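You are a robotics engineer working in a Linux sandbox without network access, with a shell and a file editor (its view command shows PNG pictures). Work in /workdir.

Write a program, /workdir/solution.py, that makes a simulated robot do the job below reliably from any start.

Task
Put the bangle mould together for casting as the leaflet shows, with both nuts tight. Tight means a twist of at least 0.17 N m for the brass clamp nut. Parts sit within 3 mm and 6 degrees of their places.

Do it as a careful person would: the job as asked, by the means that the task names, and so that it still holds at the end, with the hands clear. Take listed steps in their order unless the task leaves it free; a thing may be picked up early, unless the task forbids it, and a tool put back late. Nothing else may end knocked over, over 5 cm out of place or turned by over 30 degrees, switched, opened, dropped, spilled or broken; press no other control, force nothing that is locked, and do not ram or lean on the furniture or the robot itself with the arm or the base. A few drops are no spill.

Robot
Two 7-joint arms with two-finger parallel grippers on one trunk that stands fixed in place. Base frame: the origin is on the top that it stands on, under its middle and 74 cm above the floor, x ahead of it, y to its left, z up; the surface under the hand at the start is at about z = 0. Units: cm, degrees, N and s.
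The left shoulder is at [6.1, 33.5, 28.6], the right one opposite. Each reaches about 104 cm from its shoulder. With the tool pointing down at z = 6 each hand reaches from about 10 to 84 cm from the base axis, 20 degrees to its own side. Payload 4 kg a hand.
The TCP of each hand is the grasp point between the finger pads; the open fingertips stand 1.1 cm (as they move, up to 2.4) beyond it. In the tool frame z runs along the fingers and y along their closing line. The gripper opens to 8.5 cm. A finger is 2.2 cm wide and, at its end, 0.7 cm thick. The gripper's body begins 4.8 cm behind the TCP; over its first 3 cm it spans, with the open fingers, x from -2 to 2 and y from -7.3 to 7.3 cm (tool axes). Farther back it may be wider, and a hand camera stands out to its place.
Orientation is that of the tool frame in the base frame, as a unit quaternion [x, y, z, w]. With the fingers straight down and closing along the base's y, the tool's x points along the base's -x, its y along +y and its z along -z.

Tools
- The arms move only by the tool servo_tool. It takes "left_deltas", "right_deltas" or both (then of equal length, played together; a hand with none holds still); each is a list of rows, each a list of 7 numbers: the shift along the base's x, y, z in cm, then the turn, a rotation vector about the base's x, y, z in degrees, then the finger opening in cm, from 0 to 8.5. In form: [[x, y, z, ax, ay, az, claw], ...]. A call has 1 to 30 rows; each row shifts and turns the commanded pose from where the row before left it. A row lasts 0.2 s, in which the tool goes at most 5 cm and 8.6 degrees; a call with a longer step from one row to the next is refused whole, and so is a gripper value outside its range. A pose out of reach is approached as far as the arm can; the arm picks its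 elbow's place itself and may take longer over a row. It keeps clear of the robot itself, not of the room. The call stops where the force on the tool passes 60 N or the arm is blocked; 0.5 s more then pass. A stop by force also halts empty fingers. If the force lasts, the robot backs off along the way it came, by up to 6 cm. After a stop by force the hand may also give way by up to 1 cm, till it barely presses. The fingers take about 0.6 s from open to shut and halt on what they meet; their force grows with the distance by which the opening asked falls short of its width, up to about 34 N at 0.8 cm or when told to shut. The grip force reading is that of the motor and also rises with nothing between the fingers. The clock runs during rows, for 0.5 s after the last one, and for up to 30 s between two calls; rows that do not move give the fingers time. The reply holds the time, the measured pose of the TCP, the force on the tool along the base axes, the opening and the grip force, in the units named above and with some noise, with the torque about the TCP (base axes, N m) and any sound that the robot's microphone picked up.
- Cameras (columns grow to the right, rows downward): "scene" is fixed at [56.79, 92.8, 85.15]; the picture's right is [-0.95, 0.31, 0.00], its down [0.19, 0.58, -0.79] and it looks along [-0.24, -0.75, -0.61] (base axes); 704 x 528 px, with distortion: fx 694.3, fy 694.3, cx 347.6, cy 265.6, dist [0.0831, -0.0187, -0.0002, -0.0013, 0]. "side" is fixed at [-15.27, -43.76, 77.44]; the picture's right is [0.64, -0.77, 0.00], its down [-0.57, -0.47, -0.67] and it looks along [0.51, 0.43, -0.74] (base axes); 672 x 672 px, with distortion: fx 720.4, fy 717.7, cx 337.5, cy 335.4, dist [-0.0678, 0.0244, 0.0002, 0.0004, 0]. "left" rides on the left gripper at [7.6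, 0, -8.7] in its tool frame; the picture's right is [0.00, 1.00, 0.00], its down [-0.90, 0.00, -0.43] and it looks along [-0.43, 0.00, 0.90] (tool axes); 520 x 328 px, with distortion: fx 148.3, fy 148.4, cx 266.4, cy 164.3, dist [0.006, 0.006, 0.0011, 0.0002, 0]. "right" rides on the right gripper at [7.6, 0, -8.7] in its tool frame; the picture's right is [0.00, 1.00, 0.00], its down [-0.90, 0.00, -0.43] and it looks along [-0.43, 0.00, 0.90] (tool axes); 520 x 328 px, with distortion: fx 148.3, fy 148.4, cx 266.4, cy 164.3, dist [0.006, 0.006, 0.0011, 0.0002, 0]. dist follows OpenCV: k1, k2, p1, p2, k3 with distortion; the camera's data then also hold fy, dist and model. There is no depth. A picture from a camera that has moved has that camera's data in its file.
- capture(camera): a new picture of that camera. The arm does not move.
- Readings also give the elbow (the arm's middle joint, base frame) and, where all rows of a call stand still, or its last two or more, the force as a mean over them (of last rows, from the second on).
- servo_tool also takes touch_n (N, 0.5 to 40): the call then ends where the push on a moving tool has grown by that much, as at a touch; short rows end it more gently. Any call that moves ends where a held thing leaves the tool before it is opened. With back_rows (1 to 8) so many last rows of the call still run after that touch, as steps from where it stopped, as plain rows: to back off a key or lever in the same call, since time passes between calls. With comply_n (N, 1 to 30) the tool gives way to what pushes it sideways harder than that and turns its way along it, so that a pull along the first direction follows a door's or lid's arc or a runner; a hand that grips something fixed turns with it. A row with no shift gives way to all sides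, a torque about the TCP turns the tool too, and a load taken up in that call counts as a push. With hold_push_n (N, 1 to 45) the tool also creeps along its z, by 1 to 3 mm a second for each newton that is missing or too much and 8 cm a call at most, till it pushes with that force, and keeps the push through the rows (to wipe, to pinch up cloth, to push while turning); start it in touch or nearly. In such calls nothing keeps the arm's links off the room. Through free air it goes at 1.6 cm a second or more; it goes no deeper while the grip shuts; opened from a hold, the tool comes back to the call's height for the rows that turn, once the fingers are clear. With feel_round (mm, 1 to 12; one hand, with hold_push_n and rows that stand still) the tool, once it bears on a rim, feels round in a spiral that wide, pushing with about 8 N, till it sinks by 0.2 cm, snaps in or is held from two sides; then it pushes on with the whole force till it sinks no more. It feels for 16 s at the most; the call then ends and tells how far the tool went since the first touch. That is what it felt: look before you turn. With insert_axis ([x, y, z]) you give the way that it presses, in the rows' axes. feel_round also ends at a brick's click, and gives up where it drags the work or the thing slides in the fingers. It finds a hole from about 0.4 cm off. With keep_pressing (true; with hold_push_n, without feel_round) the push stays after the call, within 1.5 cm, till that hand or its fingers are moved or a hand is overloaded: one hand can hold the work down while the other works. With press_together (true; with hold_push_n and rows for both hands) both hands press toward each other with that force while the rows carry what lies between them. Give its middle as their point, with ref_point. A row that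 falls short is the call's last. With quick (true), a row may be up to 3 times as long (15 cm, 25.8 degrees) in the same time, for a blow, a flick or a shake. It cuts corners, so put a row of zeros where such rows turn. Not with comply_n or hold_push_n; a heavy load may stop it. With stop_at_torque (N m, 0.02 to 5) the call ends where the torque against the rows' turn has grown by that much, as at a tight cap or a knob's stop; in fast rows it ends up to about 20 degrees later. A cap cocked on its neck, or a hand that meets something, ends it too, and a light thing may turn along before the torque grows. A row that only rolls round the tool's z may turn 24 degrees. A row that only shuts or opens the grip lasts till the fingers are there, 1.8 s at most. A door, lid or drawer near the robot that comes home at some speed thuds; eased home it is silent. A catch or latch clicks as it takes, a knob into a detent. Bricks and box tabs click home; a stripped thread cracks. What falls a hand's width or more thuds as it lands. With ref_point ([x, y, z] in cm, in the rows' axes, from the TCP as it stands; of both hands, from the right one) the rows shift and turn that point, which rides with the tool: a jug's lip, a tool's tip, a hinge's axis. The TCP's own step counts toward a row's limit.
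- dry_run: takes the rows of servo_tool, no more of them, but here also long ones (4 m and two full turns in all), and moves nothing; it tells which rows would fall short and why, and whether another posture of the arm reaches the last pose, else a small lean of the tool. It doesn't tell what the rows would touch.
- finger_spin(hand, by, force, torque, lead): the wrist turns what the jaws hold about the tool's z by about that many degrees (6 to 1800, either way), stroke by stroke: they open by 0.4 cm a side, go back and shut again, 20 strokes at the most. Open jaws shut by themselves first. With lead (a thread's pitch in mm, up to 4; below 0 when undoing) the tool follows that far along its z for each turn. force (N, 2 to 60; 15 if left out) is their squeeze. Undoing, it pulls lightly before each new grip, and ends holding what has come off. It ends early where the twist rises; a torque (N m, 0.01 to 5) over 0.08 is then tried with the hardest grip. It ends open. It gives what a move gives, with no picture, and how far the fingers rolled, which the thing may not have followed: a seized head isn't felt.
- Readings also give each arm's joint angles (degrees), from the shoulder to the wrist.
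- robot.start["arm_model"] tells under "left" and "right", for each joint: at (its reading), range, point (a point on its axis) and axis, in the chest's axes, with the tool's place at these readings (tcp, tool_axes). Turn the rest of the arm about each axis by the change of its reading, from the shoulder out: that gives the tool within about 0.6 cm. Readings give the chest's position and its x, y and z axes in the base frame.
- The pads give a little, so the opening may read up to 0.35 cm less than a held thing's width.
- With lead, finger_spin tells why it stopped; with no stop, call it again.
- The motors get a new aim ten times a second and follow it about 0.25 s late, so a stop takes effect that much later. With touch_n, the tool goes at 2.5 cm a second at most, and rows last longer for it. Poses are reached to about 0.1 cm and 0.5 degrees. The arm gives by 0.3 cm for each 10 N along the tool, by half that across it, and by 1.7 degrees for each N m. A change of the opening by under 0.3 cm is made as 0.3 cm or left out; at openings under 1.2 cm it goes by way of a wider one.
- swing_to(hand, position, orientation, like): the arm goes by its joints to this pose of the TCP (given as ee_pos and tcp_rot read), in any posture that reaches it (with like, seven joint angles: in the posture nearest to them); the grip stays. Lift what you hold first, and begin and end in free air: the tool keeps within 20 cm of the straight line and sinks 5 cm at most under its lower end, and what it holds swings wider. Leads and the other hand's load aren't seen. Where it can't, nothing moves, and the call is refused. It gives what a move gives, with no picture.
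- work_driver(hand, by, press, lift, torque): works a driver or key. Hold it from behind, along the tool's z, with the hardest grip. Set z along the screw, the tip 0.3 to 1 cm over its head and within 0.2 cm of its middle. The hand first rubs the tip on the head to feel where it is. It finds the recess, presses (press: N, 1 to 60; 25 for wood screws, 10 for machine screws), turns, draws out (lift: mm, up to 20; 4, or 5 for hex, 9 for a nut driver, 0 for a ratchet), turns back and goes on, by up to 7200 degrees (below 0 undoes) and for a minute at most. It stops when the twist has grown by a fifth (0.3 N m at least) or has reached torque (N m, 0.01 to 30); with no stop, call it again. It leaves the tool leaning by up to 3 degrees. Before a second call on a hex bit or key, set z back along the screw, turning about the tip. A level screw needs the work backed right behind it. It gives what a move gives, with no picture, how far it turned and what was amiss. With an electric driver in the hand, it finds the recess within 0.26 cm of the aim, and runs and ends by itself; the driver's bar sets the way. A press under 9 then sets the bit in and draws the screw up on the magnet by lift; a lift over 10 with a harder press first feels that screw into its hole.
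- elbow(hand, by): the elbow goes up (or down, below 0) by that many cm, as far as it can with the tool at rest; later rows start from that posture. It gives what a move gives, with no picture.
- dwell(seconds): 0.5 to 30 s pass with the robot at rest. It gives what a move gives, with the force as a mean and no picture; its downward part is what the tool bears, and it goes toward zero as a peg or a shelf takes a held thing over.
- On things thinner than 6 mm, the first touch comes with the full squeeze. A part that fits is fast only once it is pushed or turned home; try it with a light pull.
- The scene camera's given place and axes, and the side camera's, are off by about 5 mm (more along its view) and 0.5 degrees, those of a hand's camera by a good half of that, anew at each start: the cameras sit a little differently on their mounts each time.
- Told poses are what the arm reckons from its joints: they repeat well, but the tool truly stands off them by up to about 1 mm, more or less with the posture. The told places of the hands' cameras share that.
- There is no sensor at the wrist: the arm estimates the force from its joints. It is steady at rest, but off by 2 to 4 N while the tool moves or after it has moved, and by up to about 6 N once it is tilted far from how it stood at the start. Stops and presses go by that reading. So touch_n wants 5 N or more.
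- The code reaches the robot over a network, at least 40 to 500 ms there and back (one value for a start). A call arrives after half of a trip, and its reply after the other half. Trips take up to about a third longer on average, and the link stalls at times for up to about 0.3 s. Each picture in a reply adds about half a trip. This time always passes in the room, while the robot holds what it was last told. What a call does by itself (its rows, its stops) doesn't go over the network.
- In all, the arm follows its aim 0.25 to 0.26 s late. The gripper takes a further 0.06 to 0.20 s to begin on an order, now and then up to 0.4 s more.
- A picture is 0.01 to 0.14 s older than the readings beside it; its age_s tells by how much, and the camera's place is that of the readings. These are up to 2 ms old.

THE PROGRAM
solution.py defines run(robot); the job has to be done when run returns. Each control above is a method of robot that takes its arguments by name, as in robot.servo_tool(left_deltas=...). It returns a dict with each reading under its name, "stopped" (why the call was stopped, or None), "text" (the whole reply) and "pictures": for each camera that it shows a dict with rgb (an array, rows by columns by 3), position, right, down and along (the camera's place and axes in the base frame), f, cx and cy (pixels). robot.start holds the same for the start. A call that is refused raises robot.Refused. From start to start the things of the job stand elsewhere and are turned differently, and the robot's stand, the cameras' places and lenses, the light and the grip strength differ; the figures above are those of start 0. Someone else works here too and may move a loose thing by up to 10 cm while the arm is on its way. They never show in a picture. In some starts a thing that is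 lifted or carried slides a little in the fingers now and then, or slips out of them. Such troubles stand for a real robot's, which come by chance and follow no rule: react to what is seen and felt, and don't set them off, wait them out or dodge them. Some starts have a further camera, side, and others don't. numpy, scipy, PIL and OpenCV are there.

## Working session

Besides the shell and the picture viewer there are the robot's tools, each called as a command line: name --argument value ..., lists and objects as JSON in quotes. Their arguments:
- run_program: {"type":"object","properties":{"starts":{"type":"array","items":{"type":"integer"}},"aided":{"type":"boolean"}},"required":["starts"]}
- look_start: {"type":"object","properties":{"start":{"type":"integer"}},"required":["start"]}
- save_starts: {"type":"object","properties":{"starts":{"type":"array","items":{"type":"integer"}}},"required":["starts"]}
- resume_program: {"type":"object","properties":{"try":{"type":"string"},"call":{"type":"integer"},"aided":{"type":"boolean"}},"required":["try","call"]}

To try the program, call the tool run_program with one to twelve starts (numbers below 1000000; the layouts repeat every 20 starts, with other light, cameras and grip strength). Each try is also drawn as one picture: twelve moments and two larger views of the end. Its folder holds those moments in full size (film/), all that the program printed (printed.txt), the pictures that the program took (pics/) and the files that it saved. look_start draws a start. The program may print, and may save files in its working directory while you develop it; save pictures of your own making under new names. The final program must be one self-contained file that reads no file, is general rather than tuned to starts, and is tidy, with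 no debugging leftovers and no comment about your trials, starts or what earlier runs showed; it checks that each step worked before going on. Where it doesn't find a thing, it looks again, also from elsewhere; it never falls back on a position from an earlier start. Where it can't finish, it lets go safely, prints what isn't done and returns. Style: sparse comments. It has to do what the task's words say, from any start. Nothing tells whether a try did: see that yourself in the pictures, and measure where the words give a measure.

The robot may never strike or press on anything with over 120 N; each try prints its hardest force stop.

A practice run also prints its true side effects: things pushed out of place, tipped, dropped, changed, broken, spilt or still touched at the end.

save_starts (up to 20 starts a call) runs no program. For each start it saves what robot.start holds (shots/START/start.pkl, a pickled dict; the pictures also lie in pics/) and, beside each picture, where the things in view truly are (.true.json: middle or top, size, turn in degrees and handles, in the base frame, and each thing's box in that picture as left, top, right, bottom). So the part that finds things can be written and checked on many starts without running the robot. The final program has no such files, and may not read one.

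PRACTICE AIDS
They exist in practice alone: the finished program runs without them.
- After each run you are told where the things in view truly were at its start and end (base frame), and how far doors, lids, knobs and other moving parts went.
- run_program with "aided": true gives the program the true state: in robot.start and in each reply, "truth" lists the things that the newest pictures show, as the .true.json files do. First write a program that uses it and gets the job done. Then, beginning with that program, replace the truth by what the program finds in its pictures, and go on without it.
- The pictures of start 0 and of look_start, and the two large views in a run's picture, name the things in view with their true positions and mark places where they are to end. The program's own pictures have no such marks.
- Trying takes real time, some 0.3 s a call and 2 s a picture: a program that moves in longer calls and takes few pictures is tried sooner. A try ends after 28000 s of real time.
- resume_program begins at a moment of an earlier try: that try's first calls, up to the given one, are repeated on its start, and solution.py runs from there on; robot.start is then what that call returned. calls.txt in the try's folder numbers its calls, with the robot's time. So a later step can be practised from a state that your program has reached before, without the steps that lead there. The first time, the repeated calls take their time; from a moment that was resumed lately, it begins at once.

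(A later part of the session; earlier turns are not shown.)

```bash
cd /workdir; mkdir -p w; cat > w/tab.py <<'E'
import json,glob,pickle
import numpy as np
for s in range(20):
    T={}
    for f in glob.glob(f'shots/{s}/pics/*.true.json'):
        for t in json.load(open(f))['things']:
            T[(t['name'],tuple(t['centre']))]=t
    d=pickle.load(open(f'shots/{s}/start.pkl','rb'))
    print('==',s,list(d['pictures']),d['left_ee_pos'],d['right_ee_pos'],d['chest position'],[ (k,v['rgb'].shape,v['f']) for k,v in d['pictures'].items()])
    for k in sorted(T):
        t=T[k];print('   ',t['name'],t['centre'],t['size'],t['yaw'],t['tilt'],t['foot_top_z'],{a:b for a,b in t.items() if a not in('name','centre','size','yaw','tilt','foot_top_z','box')})
E
python3 w/tab.py
```

```text
== 0 ['scene', 'right', 'left', 'side'] [44.9, 10.04, 26.23] [48.98, -23.66, 27.29] [-0.01, 0.01, 28.58] [('scene', (528, 704, 3), 694.3), ('right', (328, 520, 3), 148.3), ('left', (328, 520, 3), 148.3), ('side', (672, 672, 3), 720.4)]
    black felt tray [30.8, -20.0, 0.9] [22.0, 22.0, 1.7] -90.0 0 [0.0, 1.7] {}
    blue mould plate [34.8, -20.0, 1.6] [11.6, 9.4, 2.2] -90.0 0 [0.5, 2.7] {}
    brass clamp nut [29.1, -11.1, 1.8] [2.5, 2.5, 2.6] 4.0 0 [0.5, 3.1] {}
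    brass clamp nut [30.2, -32.5, 1.3] [2.5, 2.5, 2.6] 23.0 0 [0.0, 2.6] {}
    green vent tube [24.5, -29.0, 2.5] [1.2, 1.2, 4.0] 173.0 0 [0.5, 4.5] {}
    grey felt tray [29.9, 25.3, 0.6] [22.0, 22.0, 1.2] -101.0 0 [0.0, 1.2] {}
    leaflet [55.8, 6.5, 13.3] [42.0, 19.3, 26.5] -94.0 0 [0.0, 26.5] {}
    mould base plate [34.7, 2.3, 2.5] [14.0, 10.4, 5.0] -111.0 0 [0.0, 5.0] {}
    mould core [22.7, 24.3, 3.2] [6.3, 6.3, 5.3] 8.0 0 [0.5, 5.8] {}
    orange pouring cone [23.3, -13.5, 3.1] [3.0, 2.9, 4.2] -90.0 0 [1.0, 5.2] {}
    pink half shell [32.8, 19.4, 1.5] [5.8, 9.4, 2.0] 79.0 0 [0.5, 2.5] {}
    pink half shell [33.5, 30.0, 1.5] [5.8, 9.4, 2.0] 176.0 0 [0.5, 2.5] {}
== 1 ['scene', 'right', 'left', 'side'] [45.8, 4.07, 25.12] [47.83, -47.39, 25.46] [0.01, 0.01, 28.57] [('scene', (528, 704, 3), 547.0), ('right', (328, 520, 3), 148.3), ('left', (328, 520, 3), 148.3), ('side', (672, 672, 3), 645.1)]
    black felt tray [30.8, -25.0, 0.9] [22.0, 22.0, 1.7] -90.0 0 [0.0, 1.7] {}
    blue mould plate [34.8, -25.0, 1.6] [11.6, 9.4, 2.2] -90.0 0 [0.5, 2.7] {}
    brass clamp nut [23.3, -28.2, 1.8] [2.5, 2.5, 2.6] -90.0 0 [0.5, 3.1] {}
    brass clamp nut [25.1, -37.7, 1.3] [2.5, 2.5, 2.6] 28.0 0 [0.0, 2.6] {}
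    green vent tube [31.5, -33.5, 2.5] [1.2, 1.2, 4.0] -170.0 0 [0.5, 4.5] {}
    grey felt tray [28.9, 21.0, 0.6] [22.0, 22.0, 1.2] -100.0 0 [0.0, 1.2] {}
    leaflet [56.2, -8.8, 13.3] [42.0, 19.3, 26.5] -86.0 0 [0.0, 26.5] {}
    mould base plate [26.1, -2.9, 2.5] [14.0, 10.4, 5.0] 17.0 0 [0.0, 5.0] {}
    mould core [22.8, 22.0, 3.2] [6.3, 6.3, 5.3] -100.0 0 [0.5, 5.8] {}
    orange pouring cone [25.8, -18.1, 2.6] [3.0, 2.9, 4.2] 38.0 0 [0.5, 4.7] {}
    pink half shell [31.9, 15.2, 1.5] [5.8, 9.4, 2.0] 80.0 0 [0.5, 2.5] {}
    pink half shell [33.9, 24.2, 1.5] [5.8, 9.4, 2.0] 66.0 0 [0.5, 2.5] {}
== 2 ['scene', 'right', 'left', 'side'] [44.07, 13.28, 34.07] [43.0, -16.26, 30.13] [-0.01, 0.01, 28.59] [('scene', (528, 704, 3), 551.1), ('right', (328, 520, 3), 148.3), ('left', (328, 520, 3), 148.3), ('side', (672, 672, 3), 565.3)]
    black felt tray [25.8, -15.0, 0.9] [22.0, 22.0, 1.7] -90.0 0 [0.0, 1.7] {}
    blue mould plate [29.8, -15.0, 1.6] [11.6, 9.4, 2.2] -90.0 0 [0.5, 2.7] {}
    brass clamp nut [17.5, -24.1, 1.8] [2.5, 2.5, 2.6] 125.0 0 [0.5, 3.1] {}
    brass clamp nut [22.4, -16.6, 1.8] [2.5, 2.5, 2.6] 93.0 0 [0.5, 3.1] {}
    green vent tube [23.6, -29.7, 2.0] [1.2, 1.2, 4.0] -131.0 0 [0.0, 4.0] {}
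    grey felt tray [25.3, 30.8, 0.6] [22.0, 22.0, 1.2] -88.0 0 [0.0, 1.2] {}
    leaflet [52.3, 7.1, 13.3] [42.0, 19.3, 26.5] -90.0 0 [0.0, 26.5] {}
    mould base plate [28.4, 8.7, 2.5] [14.0, 10.4, 5.0] 73.0 0 [0.0, 5.0] {}
    mould core [18.6, 27.4, 3.2] [6.3, 6.3, 5.3] 94.0 0 [0.5, 5.8] {}
    orange pouring cone [27.6, -23.7, 2.6] [3.0, 2.9, 4.2] -178.0 0 [0.5, 4.7] {}
    pink half shell [29.5, 25.8, 1.5] [5.8, 9.4, 2.0] 92.0 0 [0.5, 2.5] {}
    pink half shell [30.9, 35.6, 1.5] [5.8, 9.4, 2.0] -179.0 0 [0.5, 2.5] {}
== 3 ['scene', 'right', 'left', 'side'] [54.15, 4.27, 34.74] [42.04, -34.48, 32.92] [-0.01, 0.0, 28.57] [('scene', (528, 704, 3), 647.0), ('right', (328, 520, 3), 148.3), ('left', (328, 520, 3), 148.3), ('side', (672, 672, 3), 674.8)]
    black felt tray [35.8, -25.0, 0.9] [22.0, 22.0, 1.7] -90.0 0 [0.0, 1.7] {}
    blue mould plate [39.8, -25.0, 1.6] [11.6, 9.4, 2.2] -90.0 0 [0.5, 2.7] {}
    brass clamp nut [27.8, -31.1, 1.8] [2.5, 2.5, 2.6] -89.0 0 [0.5, 3.1] {}
    brass clamp nut [32.6, -38.0, 1.3] [2.5, 2.5, 2.6] -70.0 0 [0.0, 2.6] {}
    green vent tube [32.4, -22.0, 1.1] [1.2, 1.2, 4.0] -89.0 90 [0.3, 1.9] {}
    grey felt tray [34.4, 20.2, 0.6] [22.0, 22.0, 1.2] -85.0 0 [0.0, 1.2] {}
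    leaflet [61.6, -3.9, 13.3] [42.0, 19.3, 26.5] -86.0 0 [0.0, 26.5] {}
    mould base plate [36.5, -2.2, 2.5] [14.0, 10.4, 5.0] 134.0 0 [0.0, 5.0] {}
    mould core [28.2, 19.7, 3.2] [6.3, 6.3, 5.3] -85.0 0 [0.5, 5.8] {}
    orange pouring cone [31.7, -17.2, 2.6] [3.0, 2.9, 4.2] 81.0 0 [0.5, 4.7] {}
    pink half shell [38.6, 25.0, 1.5] [5.8, 9.4, 2.0] 101.0 0 [0.5, 2.5] {}
    pink half shell [38.8, 15.4, 1.5] [5.8, 9.4, 2.0] 95.0 0 [0.5, 2.5] {}
== 4 ['scene', 'right', 'left', 'side'] [45.4, 7.0, 27.35] [45.6, -29.47, 24.31] [0.01, 0.01, 28.58] [('scene', (528, 704, 3), 694.3), ('right', (328, 520, 3), 148.3), ('left', (328, 520, 3), 148.3), ('side', (672, 672, 3), 807.0)]
    black felt tray [31.6, -18.1, 0.9] [22.0, 22.0, 1.7] -85.0 0 [0.0, 1.7] {}
    blue mould plate [35.6, -17.8, 1.6] [11.6, 9.4, 2.2] -85.0 0 [0.5, 2.7] {}
    brass clamp nut [29.6, -32.3, 1.3] [2.5, 2.5, 2.6] -16.0 0 [0.0, 2.6] {}
    brass clamp nut [34.6, -33.2, 1.3] [2.5, 2.5, 2.6] -25.0 0 [0.0, 2.6] {}
    green vent tube [21.5, -34.0, 2.0] [1.2, 1.2, 4.0] -166.0 0 [0.0, 4.0] {}
    grey felt tray [30.8, 25.6, 0.6] [22.0, 22.0, 1.2] -87.0 0 [0.0, 1.2] {}
    leaflet [56.3, 6.5, 13.3] [42.0, 19.3, 26.5] -90.0 0 [0.0, 26.5] {}
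    mould base plate [31.7, 2.5, 2.5] [14.0, 10.4, 5.0] -13.0 0 [0.0, 5.0] {}
    mould core [24.0, 18.4, 3.2] [6.3, 6.3, 5.3] -37.0 0 [0.5, 5.8] {}
    orange pouring cone [24.9, -22.5, 1.6] [3.0, 2.9, 4.2] 17.0 75 [-0.9, 4.1] {}
    pink half shell [34.6, 30.9, 1.5] [5.8, 9.4, 2.0] -87.0 0 [0.5, 2.5] {}
    pink half shell [35.1, 20.5, 1.5] [5.8, 9.4, 2.0] 93.0 0 [0.5, 2.5] {}
== 5 ['scene', 'right', 'left', 'side'] [40.72, 21.36, 27.38] [47.83, -25.86, 32.76] [0.02, 0.0, 28.58] [('scene', (528, 704, 3), 543.6), ('right', (328, 520, 3), 148.3), ('left', (328, 520, 3), 148.3), ('side', (672, 672, 3), 828.3)]
    black felt tray [25.8, -15.0, 0.9] [22.0, 22.0, 1.7] -90.0 0 [0.0, 1.7] {}
    blue mould plate [29.8, -15.0, 1.6] [11.6, 9.4, 2.2] -90.0 0 [0.5, 2.7] {}
    brass clamp nut [16.3, -5.8, 1.8] [2.5, 2.5, 2.6] 48.0 0 [0.5, 3.1] {}
    brass clamp nut [30.9, -28.5, 1.3] [2.5, 2.5, 2.6] 40.0 0 [0.0, 2.6] {}
    green vent tube [28.5, -6.6, 2.5] [1.2, 1.2, 4.0] 84.0 0 [0.5, 4.5] {}
    grey felt tray [25.4, 30.0, 0.6] [22.0, 22.0, 1.2] -84.0 0 [0.0, 1.2] {}
    leaflet [51.6, 15.0, 13.3] [42.0, 19.3, 26.5] -90.0 0 [0.0, 26.5] {}
    mould base plate [24.9, 7.3, 2.5] [14.0, 10.4, 5.0] -123.0 0 [0.0, 5.0] {}
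    mould core [18.5, 28.3, 3.2] [6.3, 6.3, 5.3] 2.0 0 [0.5, 5.8] {}
    orange pouring cone [25.3, -29.7, 2.1] [3.0, 2.9, 4.2] 40.0 0 [0.0, 4.2] {}
    pink half shell [28.9, 35.6, 1.5] [5.8, 9.4, 2.0] -84.0 0 [0.5, 2.5] {}
    pink half shell [30.0, 25.3, 1.5] [5.8, 9.4, 2.0] 96.0 0 [0.5, 2.5] {}
== 6 ['scene', 'right', 'left', 'side'] [43.58, 14.76, 33.8] [49.74, -21.88, 29.22] [0.0, -0.01, 28.56] [('scene', (528, 704, 3), 694.3), ('right', (328, 520, 3), 148.3), ('left', (328, 520, 3), 148.3), ('side', (672, 672, 3), 627.4)]
    black felt tray [36.7, -15.0, 0.9] [22.0, 22.0, 1.7] -88.0 0 [0.0, 1.7] {}
    blue mould plate [38.3, -12.6, 1.6] [11.6, 9.4, 2.2] -107.0 0 [0.5, 2.7] {}
    brass clamp nut [34.0, -23.2, 1.8] [2.5, 2.5, 2.6] 148.0 0 [0.5, 3.1] {}
    brass clamp nut [41.4, -24.4, 1.8] [2.5, 2.5, 2.6] 24.0 0 [0.5, 3.1] {}
    green vent tube [29.6, -29.5, 2.0] [1.2, 1.2, 4.0] -103.0 0 [0.0, 4.0] {}
    grey felt tray [34.2, 28.6, 0.6] [22.0, 22.0, 1.2] -89.0 0 [0.0, 1.2] {}
    leaflet [61.8, 10.4, 13.3] [42.0, 19.3, 26.5] -88.0 0 [0.0, 26.5] {}
    mould base plate [32.6, 5.5, 2.5] [14.0, 10.4, 5.0] 5.0 0 [0.0, 5.0] {}
    mould core [28.0, 28.5, 3.2] [6.3, 6.3, 5.3] -89.0 0 [0.5, 5.8] {}
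    orange pouring cone [29.0, -8.8, 3.1] [3.0, 2.9, 4.2] -88.0 0 [1.0, 5.2] {}
    pink half shell [38.1, 33.8, 1.5] [5.8, 9.4, 2.0] -89.0 0 [0.5, 2.5] {}
    pink half shell [38.3, 23.5, 1.5] [5.8, 9.4, 2.0] 91.0 0 [0.5, 2.5] {}
== 7 ['scene', 'right', 'left', 'side'] [45.62, 5.93, 24.89] [45.37, -40.08, 26.98] [-0.0, -0.0, 28.58] [('scene', (528, 704, 3), 694.3), ('right', (328, 520, 3), 148.3), ('left', (328, 520, 3), 148.3), ('side', (672, 672, 3), 691.3)]
    black felt tray [35.8, -25.0, 0.9] [22.0, 22.0, 1.7] -90.0 0 [0.0, 1.7] {}
    blue mould plate [39.8, -25.0, 1.6] [11.6, 9.4, 2.2] -90.0 0 [0.5, 2.7] {}
    brass clamp nut [31.9, -27.0, 1.8] [2.5, 2.5, 2.6] 155.0 0 [0.5, 3.1] {}
    brass clamp nut [38.4, -34.0, 1.8] [2.5, 2.5, 2.6] 63.0 0 [0.5, 3.1] {}
    green vent tube [31.3, -22.4, 2.5] [1.2, 1.2, 4.0] -78.0 0 [0.5, 4.5] {}
    grey felt tray [35.8, 21.0, 0.6] [22.0, 22.0, 1.2] -90.0 0 [0.0, 1.2] {}
    leaflet [61.9, -4.8, 13.3] [42.0, 19.3, 26.5] -88.0 0 [0.0, 26.5] {}
    mould base plate [37.2, -1.5, 2.5] [14.0, 10.4, 5.0] 103.0 0 [0.0, 5.0] {}
    mould core [29.6, 21.0, 3.2] [6.3, 6.3, 5.3] -90.0 0 [0.5, 5.8] {}
    orange pouring cone [28.3, -18.5, 3.1] [3.0, 2.9, 4.2] -90.0 0 [1.0, 5.2] {}
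    pink half shell [39.8, 15.8, 1.5] [5.8, 9.4, 2.0] 90.0 0 [0.5, 2.5] {}
    pink half shell [39.8, 26.2, 1.5] [5.8, 9.4, 2.0] -90.0 0 [0.5, 2.5] {}
== 8 ['scene', 'right', 'left', 'side'] [54.13, -4.21, 30.45] [42.28, -41.06, 31.47] [0.01, -0.0, 28.59] [('scene', (528, 704, 3), 593.9), ('right', (328, 520, 3), 148.3), ('left', (328, 520, 3), 148.3), ('side', (672, 672, 3), 612.0)]
    black felt tray [36.9, -29.0, 0.9] [22.0, 22.0, 1.7] -93.0 0 [0.0, 1.7] {}
    blue mould plate [40.9, -29.2, 1.6] [11.6, 9.4, 2.2] -93.0 0 [0.5, 2.7] {}
    brass clamp nut [27.4, -32.2, 1.8] [2.5, 2.5, 2.6] 163.0 0 [0.5, 3.1] {}
    brass clamp nut [32.4, -42.8, 1.3] [2.5, 2.5, 2.6] -123.0 0 [0.0, 2.6] {}
    green vent tube [36.9, -38.4, 2.5] [1.2, 1.2, 4.0] 65.0 0 [0.5, 4.5] {}
    grey felt tray [35.8, 16.0, 0.6] [22.0, 22.0, 1.2] -90.0 0 [0.0, 1.2] {}
    leaflet [61.6, -7.9, 13.3] [42.0, 19.3, 26.5] -87.0 0 [0.0, 26.5] {}
    mould base plate [33.9, -6.6, 2.5] [14.0, 10.4, 5.0] 154.0 0 [0.0, 5.0] {}
    mould core [29.6, 16.0, 3.2] [6.3, 6.3, 5.3] -90.0 0 [0.5, 5.8] {}
    orange pouring cone [32.8, -22.9, 2.6] [3.0, 2.9, 4.2] -66.0 0 [0.5, 4.7] {}
    pink half shell [39.8, 10.8, 1.5] [5.8, 9.4, 2.0] 90.0 0 [0.5, 2.5] {}
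    pink half shell [39.8, 21.2, 1.5] [5.8, 9.4, 2.0] -90.0 0 [0.5, 2.5] {}
== 9 ['scene', 'right', 'left', 'side'] [44.54, 31.17, 24.89] [42.77, -16.85, 31.1] [-0.01, 0.01, 28.57] [('scene', (528, 704, 3), 523.9), ('right', (328, 520, 3), 148.3), ('left', (328, 520, 3), 148.3), ('side', (672, 672, 3), 828.3)]
    black felt tray [25.0, -7.9, 0.9] [22.0, 22.0, 1.7] -88.0 0 [0.0, 1.7] {}
    blue mould plate [29.0, -7.8, 1.6] [11.6, 9.4, 2.2] -88.0 0 [0.5, 2.7] {}
    brass clamp nut [18.5, -24.1, 1.3] [2.5, 2.5, 2.6] 34.0 0 [0.0, 2.6] {}
    brass clamp nut [18.9, -17.1, 1.8] [2.5, 2.5, 2.6] -121.0 0 [0.5, 3.1] {}
    green vent tube [28.5, -23.1, 2.0] [1.2, 1.2, 4.0] 49.0 0 [0.0, 4.0] {}
    grey felt tray [24.8, 34.5, 0.6] [22.0, 22.0, 1.2] -94.0 0 [0.0, 1.2] {}
    leaflet [49.6, 16.8, 13.3] [42.0, 19.3, 26.5] -93.0 0 [0.0, 26.5] {}
    mould base plate [27.0, 14.7, 2.5] [14.0, 10.4, 5.0] 172.0 0 [0.0, 5.0] {}
    mould core [18.6, 34.9, 3.2] [6.3, 6.3, 5.3] -94.0 0 [0.5, 5.8] {}
    orange pouring cone [19.7, -4.1, 2.6] [3.0, 2.9, 4.2] 79.0 0 [0.5, 4.7] {}
    pink half shell [28.4, 29.0, 1.5] [5.8, 9.4, 2.0] 86.0 0 [0.5, 2.5] {}
    pink half shell [29.1, 39.4, 1.5] [5.8, 9.4, 2.0] -94.0 0 [0.5, 2.5] {}
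== 10 ['scene', 'right', 'left', 'side'] [44.75, 10.66, 25.06] [44.79, -30.83, 28.34] [0.0, 0.01, 28.57] [('scene', (528, 704, 3), 603.6), ('right', (328, 520, 3), 148.3), ('left', (328, 520, 3), 148.3), ('side', (672, 672, 3), 802.7)]
    black felt tray [25.7, -18.1, 0.9] [22.0, 22.0, 1.7] -88.0 0 [0.0, 1.7] {}
    blue mould plate [29.3, -14.5, 1.6] [11.6, 9.4, 2.2] -11.0 0 [0.5, 2.7] {}
    brass clamp nut [20.7, -26.2, 1.8] [2.5, 2.5, 2.6] -88.0 0 [0.5, 3.1] {}
    brass clamp nut [27.8, -32.2, 1.3] [2.5, 2.5, 2.6] -95.0 0 [0.0, 2.6] {}
    green vent tube [18.7, -34.3, 2.0] [1.2, 1.2, 4.0] 132.0 0 [0.0, 4.0] {}
    grey felt tray [25.8, 26.0, 0.6] [22.0, 22.0, 1.2] -90.0 0 [0.0, 1.2] {}
    leaflet [50.5, 11.5, 13.3] [42.0, 19.3, 26.5] -87.0 0 [0.0, 26.5] {}
    mould base plate [19.9, 4.7, 2.5] [14.0, 10.4, 5.0] 104.0 0 [0.0, 5.0] {}
    mould core [18.8, 24.2, 3.2] [6.3, 6.3, 5.3] 38.0 0 [0.5, 5.8] {}
    orange pouring cone [18.1, -11.8, 3.1] [3.0, 2.9, 4.2] -88.0 0 [1.0, 5.2] {}
    pink half shell [29.8, 31.2, 1.5] [5.8, 9.4, 2.0] -90.0 0 [0.5, 2.5] {}
    pink half shell [30.0, 18.5, 1.5] [5.8, 9.4, 2.0] 90.0 0 [0.5, 2.5] {}
== 11 ['scene', 'right', 'left', 'side'] [44.13, 12.96, 31.42] [46.52, -28.08, 26.03] [-0.01, 0.0, 28.58] [('scene', (528, 704, 3), 694.3), ('right', (328, 520, 3), 148.3), ('left', (328, 520, 3), 148.3), ('side', (672, 672, 3), 606.6)]
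    black felt tray [25.8, -15.0, 0.9] [22.0, 22.0, 1.7] -90.0 0 [0.0, 1.7] {}
    blue mould plate [29.8, -15.0, 1.6] [11.6, 9.4, 2.2] -90.0 0 [0.5, 2.7] {}
    brass clamp nut [21.2, -22.3, 1.8] [2.5, 2.5, 2.6] 27.0 0 [0.5, 3.1] {}
    brass clamp nut [22.1, -13.2, 1.8] [2.5, 2.5, 2.6] -130.0 0 [0.5, 3.1] {}
    green vent tube [20.3, -28.0, 0.6] [1.2, 1.2, 4.0] -6.0 90 [-0.2, 1.4] {}
    grey felt tray [24.8, 30.9, 0.6] [22.0, 22.0, 1.2] -97.0 0 [0.0, 1.2] {}
    leaflet [52.8, 6.8, 13.3] [42.0, 19.3, 26.5] -91.0 0 [0.0, 26.5] {}
    mould base plate [18.9, 6.7, 2.5] [14.0, 10.4, 5.0] -54.0 0 [0.0, 5.0] {}
    mould core [18.7, 31.7, 3.2] [6.3, 6.3, 5.3] -97.0 0 [0.5, 5.8] {}
    orange pouring cone [17.3, -29.6, 2.1] [3.0, 2.9, 4.2] -32.0 0 [0.0, 4.2] {}
    pink half shell [28.1, 25.3, 1.5] [5.8, 9.4, 2.0] 83.0 0 [0.5, 2.5] {}
    pink half shell [29.4, 35.6, 1.5] [5.8, 9.4, 2.0] -97.0 0 [0.5, 2.5] {}
== 12 ['scene', 'right', 'left', 'side'] [42.77, 16.9, 29.58] [44.69, -30.82, 25.58] [-0.02, -0.0, 28.57] [('scene', (528, 704, 3), 550.2), ('right', (328, 520, 3), 148.3), ('left', (328, 520, 3), 148.3), ('side', (672, 672, 3), 828.3)]
    black felt tray [25.8, -15.0, 0.9] [22.0, 22.0, 1.7] -90.0 0 [0.0, 1.7] {}
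    blue mould plate [29.8, -15.0, 1.6] [11.6, 9.4, 2.2] -90.0 0 [0.5, 2.7] {}
    brass clamp nut [24.6, -6.3, 1.8] [2.5, 2.5, 2.6] 95.0 0 [0.5, 3.1] {}
    brass clamp nut [28.7, -29.5, 1.3] [2.5, 2.5, 2.6] -40.0 0 [0.0, 2.6] {}
    green vent tube [27.9, -24.9, 2.5] [1.2, 1.2, 4.0] -38.0 0 [0.5, 4.5] {}
    grey felt tray [26.0, 28.3, 0.6] [22.0, 22.0, 1.2] -84.0 0 [0.0, 1.2] {}
    leaflet [51.0, -0.3, 13.3] [42.0, 19.3, 26.5] -92.0 0 [0.0, 26.5] {}
    mould base plate [23.9, 8.8, 2.5] [14.0, 10.4, 5.0] 175.0 0 [0.0, 5.0] {}
    mould core [18.6, 34.8, 3.2] [6.3, 6.3, 5.3] 153.0 0 [0.5, 5.8] {}
    orange pouring cone [17.0, -29.9, 2.1] [3.0, 2.9, 4.2] 106.0 0 [0.0, 4.2] {}
    pink half shell [29.5, 33.9, 1.5] [5.8, 9.4, 2.0] -84.0 0 [0.5, 2.5] {}
    pink half shell [30.6, 23.6, 1.5] [5.8, 9.4, 2.0] 96.0 0 [0.5, 2.5] {}
== 13 ['scene', 'right', 'left', 'side'] [54.2, -3.26, 33.7] [38.27, -51.21, 33.35] [-0.0, 0.01, 28.58] [('scene', (528, 704, 3), 565.7), ('right', (328, 520, 3), 148.3), ('left', (328, 520, 3), 148.3), ('side', (672, 672, 3), 828.3)]
    black felt tray [30.9, -30.0, 0.9] [22.0, 22.0, 1.7] -90.0 0 [0.0, 1.7] {}
    blue mould plate [35.3, -31.8, 1.6] [11.6, 9.4, 2.2] -103.0 0 [0.5, 2.7] {}
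    brass clamp nut [21.6, -36.9, 1.8] [2.5, 2.5, 2.6] 27.0 0 [0.5, 3.1] {}
    brass clamp nut [23.7, -45.0, 1.3] [2.5, 2.5, 2.6] -40.0 0 [0.0, 2.6] {}
    green vent tube [28.2, -21.1, 2.5] [1.2, 1.2, 4.0] 140.0 0 [0.5, 4.5] {}
    leaflet [58.4, -8.9, 13.3] [42.0, 19.3, 26.5] -89.0 0 [0.0, 26.5] {}
    mould base plate [24.5, -6.2, 2.5] [14.0, 10.4, 5.0] 119.0 0 [0.0, 5.0] {}
    mould core [24.6, 16.0, 3.2] [6.3, 6.3, 5.3] -90.0 0 [0.5, 5.8] {}
    orange pouring cone [23.3, -23.5, 3.1] [3.0, 2.9, 4.2] -90.0 0 [1.0, 5.2] {}
    pink half shell [34.8, 10.8, 1.5] [5.8, 9.4, 2.0] 90.0 0 [0.5, 2.5] {}
    pink half shell [34.8, 21.2, 1.5] [5.8, 9.4, 2.0] -90.0 0 [0.5, 2.5] {}
== 14 ['scene', 'right', 'left', 'side'] [43.76, 14.09, 33.09] [41.05, -20.8, 34.47] [-0.0, -0.01, 28.56] [('scene', (528, 704, 3), 554.9), ('right', (328, 520, 3), 148.3), ('left', (328, 520, 3), 148.3), ('side', (672, 672, 3), 828.3)]
    black felt tray [35.8, -20.0, 0.9] [22.0, 22.0, 1.7] -90.0 0 [0.0, 1.7] {}
    blue mould plate [39.8, -20.0, 1.6] [11.6, 9.4, 2.2] -90.0 0 [0.5, 2.7] {}
    brass clamp nut [26.7, -28.9, 1.8] [2.5, 2.5, 2.6] -142.0 0 [0.5, 3.1] {}
    brass clamp nut [28.5, -34.3, 1.3] [2.5, 2.5, 2.6] -171.0 0 [0.0, 2.6] {}
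    green vent tube [36.9, -12.2, 2.5] [1.2, 1.2, 4.0] -13.0 0 [0.5, 4.5] {}
    grey felt tray [35.1, 26.2, 0.6] [22.0, 22.0, 1.2] -86.0 0 [0.0, 1.2] {}
    leaflet [59.9, -4.8, 13.3] [42.0, 19.3, 26.5] -92.0 0 [0.0, 26.5] {}
    mould base plate [31.1, 2.7, 2.5] [14.0, 10.4, 5.0] 126.0 0 [0.0, 5.0] {}
    mould core [27.6, 32.2, 3.2] [6.3, 6.3, 5.3] 96.0 0 [0.5, 5.8] {}
    orange pouring cone [41.9, -32.4, 1.1] [3.0, 2.9, 4.2] -126.0 75 [-1.4, 3.6] {}
    pink half shell [32.9, 22.1, 1.5] [5.8, 9.4, 2.0] -61.0 0 [0.5, 2.5] {}
    pink half shell [38.6, 31.7, 1.5] [5.8, 9.4, 2.0] -86.0 0 [0.5, 2.5] {}
== 15 ['scene', 'right', 'left', 'side'] [37.14, -6.01, 33.9] [47.43, -48.49, 34.46] [0.01, 0.01, 28.57] [('scene', (528, 704, 3), 694.3), ('right', (328, 520, 3), 148.3), ('left', (328, 520, 3), 148.3), ('side', (672, 672, 3), 666.7)]
    black felt tray [25.2, -24.2, 0.9] [22.0, 22.0, 1.7] -91.0 0 [0.0, 1.7] {}
    blue mould plate [29.2, -24.3, 1.6] [11.6, 9.4, 2.2] -91.0 0 [0.5, 2.7] {}
    brass clamp nut [21.0, -25.4, 1.8] [2.5, 2.5, 2.6] 4.0 0 [0.5, 3.1] {}
    brass clamp nut [23.2, -39.5, 1.3] [2.5, 2.5, 2.6] -9.0 0 [0.0, 2.6] {}
    green vent tube [30.7, -32.5, 2.5] [1.2, 1.2, 4.0] -112.0 0 [0.5, 4.5] {}
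    grey felt tray [24.1, 18.7, 0.6] [22.0, 22.0, 1.2] -94.0 0 [0.0, 1.2] {}
    leaflet [50.0, -4.9, 13.3] [42.0, 19.3, 26.5] -93.0 0 [0.0, 26.5] {}
    mould base plate [22.8, -2.7, 2.5] [14.0, 10.4, 5.0] -169.0 0 [0.0, 5.0] {}
    mould core [18.3, 21.4, 3.2] [6.3, 6.3, 5.3] -98.0 0 [0.5, 5.8] {}
    orange pouring cone [21.6, -20.5, 2.6] [3.0, 2.9, 4.2] 87.0 0 [0.5, 4.7] {}
    pink half shell [27.7, 13.2, 1.5] [5.8, 9.4, 2.0] 86.0 0 [0.5, 2.5] {}
    pink half shell [28.5, 23.6, 1.5] [5.8, 9.4, 2.0] -94.0 0 [0.5, 2.5] {}
== 16 ['scene', 'right', 'left', 'side'] [54.34, -0.36, 31.73] [46.23, -39.6, 25.58] [-0.0, 0.0, 28.59] [('scene', (528, 704, 3), 694.3), ('right', (328, 520, 3), 148.3), ('left', (328, 520, 3), 148.3), ('side', (672, 672, 3), 828.3)]
    black felt tray [30.7, -23.4, 0.9] [22.0, 22.0, 1.7] -94.0 0 [0.0, 1.7] {}
    blue mould plate [33.6, -25.3, 1.6] [11.6, 9.4, 2.2] 159.0 0 [0.5, 2.7] {}
    brass clamp nut [21.8, -38.0, 1.3] [2.5, 2.5, 2.6] -173.0 0 [0.0, 2.6] {}
    brass clamp nut [34.5, -37.7, 1.3] [2.5, 2.5, 2.6] -173.0 0 [0.0, 2.6] {}
    green vent tube [26.2, -38.1, 2.0] [1.2, 1.2, 4.0] -112.0 0 [0.0, 4.0] {}
    grey felt tray [30.7, 20.6, 0.6] [22.0, 22.0, 1.2] -92.0 0 [0.0, 1.2] {}
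    leaflet [56.8, -0.4, 13.3] [42.0, 19.3, 26.5] -88.0 0 [0.0, 26.5] {}
    mould base plate [33.2, -0.9, 2.5] [14.0, 10.4, 5.0] 44.0 0 [0.0, 5.0] {}
    mould core [23.2, 14.8, 3.2] [6.3, 6.3, 5.3] -46.0 0 [0.5, 5.8] {}
    orange pouring cone [23.7, -16.4, 3.1] [3.0, 2.9, 4.2] -94.0 0 [1.0, 5.2] {}
    pink half shell [33.1, 25.7, 1.5] [5.8, 9.4, 2.0] -170.0 0 [0.5, 2.5] {}
    pink half shell [34.6, 15.3, 1.5] [5.8, 9.4, 2.0] 89.0 0 [0.5, 2.5] {}
== 17 ['scene', 'right', 'left', 'side'] [41.11, 20.61, 32.95] [50.54, -20.01, 24.18] [0.02, 0.0, 28.57] [('scene', (528, 704, 3), 511.4), ('right', (328, 520, 3), 148.3), ('left', (328, 520, 3), 148.3), ('side', (672, 672, 3), 561.1)]
    black felt tray [30.5, -13.6, 0.9] [22.0, 22.0, 1.7] -85.0 0 [0.0, 1.7] {}
    blue mould plate [34.5, -13.3, 1.6] [11.6, 9.4, 2.2] -85.0 0 [0.5, 2.7] {}
    brass clamp nut [21.9, -22.9, 1.8] [2.5, 2.5, 2.6] 19.0 0 [0.5, 3.1] {}
    brass clamp nut [34.8, -22.8, 1.8] [2.5, 2.5, 2.6] -121.0 0 [0.5, 3.1] {}
    green vent tube [30.2, -21.7, 2.5] [1.2, 1.2, 4.0] 42.0 0 [0.5, 4.5] {}
    grey felt tray [30.8, 31.0, 0.6] [22.0, 22.0, 1.2] -90.0 0 [0.0, 1.2] {}
    leaflet [55.7, 15.7, 13.3] [42.0, 19.3, 26.5] -92.0 0 [0.0, 26.5] {}
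    mould base plate [29.7, 10.3, 2.5] [14.0, 10.4, 5.0] -92.0 0 [0.0, 5.0] {}
    mould core [23.8, 26.3, 3.2] [6.3, 6.3, 5.3] -126.0 0 [0.5, 5.8] {}
    orange pouring cone [26.0, -30.1, 2.1] [3.0, 2.9, 4.2] -29.0 0 [0.0, 4.2] {}
    pink half shell [34.8, 25.8, 1.5] [5.8, 9.4, 2.0] 90.0 0 [0.5, 2.5] {}
    pink half shell [34.8, 36.2, 1.5] [5.8, 9.4, 2.0] -90.0 0 [0.5, 2.5] {}
== 18 ['scene', 'right', 'left', 'side'] [45.45, 6.78, 27.39] [36.95, -27.38, 32.01] [0.01, -0.01, 28.57] [('scene', (528, 704, 3), 559.5), ('right', (328, 520, 3), 148.3), ('left', (328, 520, 3), 148.3), ('side', (672, 672, 3), 647.9)]
    black felt tray [25.8, -20.0, 0.9] [22.0, 22.0, 1.7] -90.0 0 [0.0, 1.7] {}
    blue mould plate [29.8, -20.0, 1.6] [11.6, 9.4, 2.2] -90.0 0 [0.5, 2.7] {}
    brass clamp nut [18.3, -28.3, 1.8] [2.5, 2.5, 2.6] -64.0 0 [0.5, 3.1] {}
    brass clamp nut [23.4, -35.1, 1.3] [2.5, 2.5, 2.6] -53.0 0 [0.0, 2.6] {}
    green vent tube [22.1, -21.0, 2.5] [1.2, 1.2, 4.0] -146.0 0 [0.5, 4.5] {}
    grey felt tray [25.8, 26.0, 0.6] [22.0, 22.0, 1.2] -90.0 0 [0.0, 1.2] {}
    leaflet [52.0, -1.3, 13.3] [42.0, 19.3, 26.5] -94.0 0 [0.0, 26.5] {}
    mould base plate [21.2, 4.2, 2.5] [14.0, 10.4, 5.0] -73.0 0 [0.0, 5.0] {}
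    mould core [18.5, 22.3, 3.2] [6.3, 6.3, 5.3] 38.0 0 [0.5, 5.8] {}
    orange pouring cone [18.3, -13.5, 3.1] [3.0, 2.9, 4.2] -90.0 0 [1.0, 5.2] {}
    pink half shell [29.8, 20.8, 1.5] [5.8, 9.4, 2.0] 90.0 0 [0.5, 2.5] {}
    pink half shell [29.8, 31.2, 1.5] [5.8, 9.4, 2.0] -90.0 0 [0.5, 2.5] {}
== 19 ['scene', 'right', 'left', 'side'] [45.15, 8.66, 27.33] [49.66, -37.31, 31.58] [-0.02, 0.01, 28.58] [('scene', (528, 704, 3), 355.3), ('right', (328, 520, 3), 148.3), ('left', (328, 520, 3), 148.3), ('side', (672, 672, 3), 828.3)]
    black felt tray [25.8, -20.0, 0.9] [22.0, 22.0, 1.7] -90.0 0 [0.0, 1.7] {}
    blue mould plate [29.8, -20.0, 1.6] [11.6, 9.4, 2.2] -90.0 0 [0.5, 2.7] {}
    brass clamp nut [21.8, -23.2, 1.8] [2.5, 2.5, 2.6] -143.0 0 [0.5, 3.1] {}
    brass clamp nut [30.5, -28.9, 1.8] [2.5, 2.5, 2.6] 58.0 0 [0.5, 3.1] {}
    green vent tube [21.7, -19.2, 2.5] [1.2, 1.2, 4.0] -109.0 0 [0.5, 4.5] {}
    grey felt tray [24.3, 26.0, 0.6] [22.0, 22.0, 1.2] -89.0 0 [0.0, 1.2] {}
    leaflet [48.8, 6.9, 13.3] [42.0, 19.3, 26.5] -89.0 0 [0.0, 26.5] {}
    mould base plate [22.9, 4.6, 2.5] [14.0, 10.4, 5.0] 165.0 0 [0.0, 5.0] {}
    mould core [18.1, 25.9, 3.2] [6.3, 6.3, 5.3] -89.0 0 [0.5, 5.8] {}
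    orange pouring cone [25.4, -29.9, 2.6] [3.0, 2.9, 4.2] -26.0 0 [0.5, 4.7] {}
    pink half shell [24.7, 33.5, 1.5] [5.8, 9.4, 2.0] 92.0 0 [0.5, 2.5] {}
    pink half shell [28.5, 20.9, 1.5] [5.8, 9.4, 2.0] 91.0 0 [0.5, 2.5] {}
```

```bash
cd /workdir; python3 -c "
import cv2,numpy as np
for c in ['scene','side']:
  for g in range(2):
    ims=[]
    for s in range(g*10,g*10+10):
        im=cv2.imread(f'shots/{s}/pics/000_{c}.png')
        if im is None: im=np.zeros((100,100,3),np.uint8)
        im=cv2.resize(im,(500,375 if c=='scene' else 500),interpolation=cv2.INTER_AREA);cv2.putText(im,str(s),(5,25),0,1,(0,0,255),2);ims.append(im)
    ims+= [ims[0]*0]*2
    cv2.imwrite(f'w/m_{c}{g}.png',np.vstack([np.hstack(ims[i*4:i*4+4]) for i in range(3)]))
im=cv2.imread('shots/0/pics/000_side.png');cv2.imwrite('w/a.png',cv2.resize(im[50:380,230:560],None,fx=4,fy=4,interpolation=cv2.INTER_CUBIC))
"
```

```text
(no output)
```

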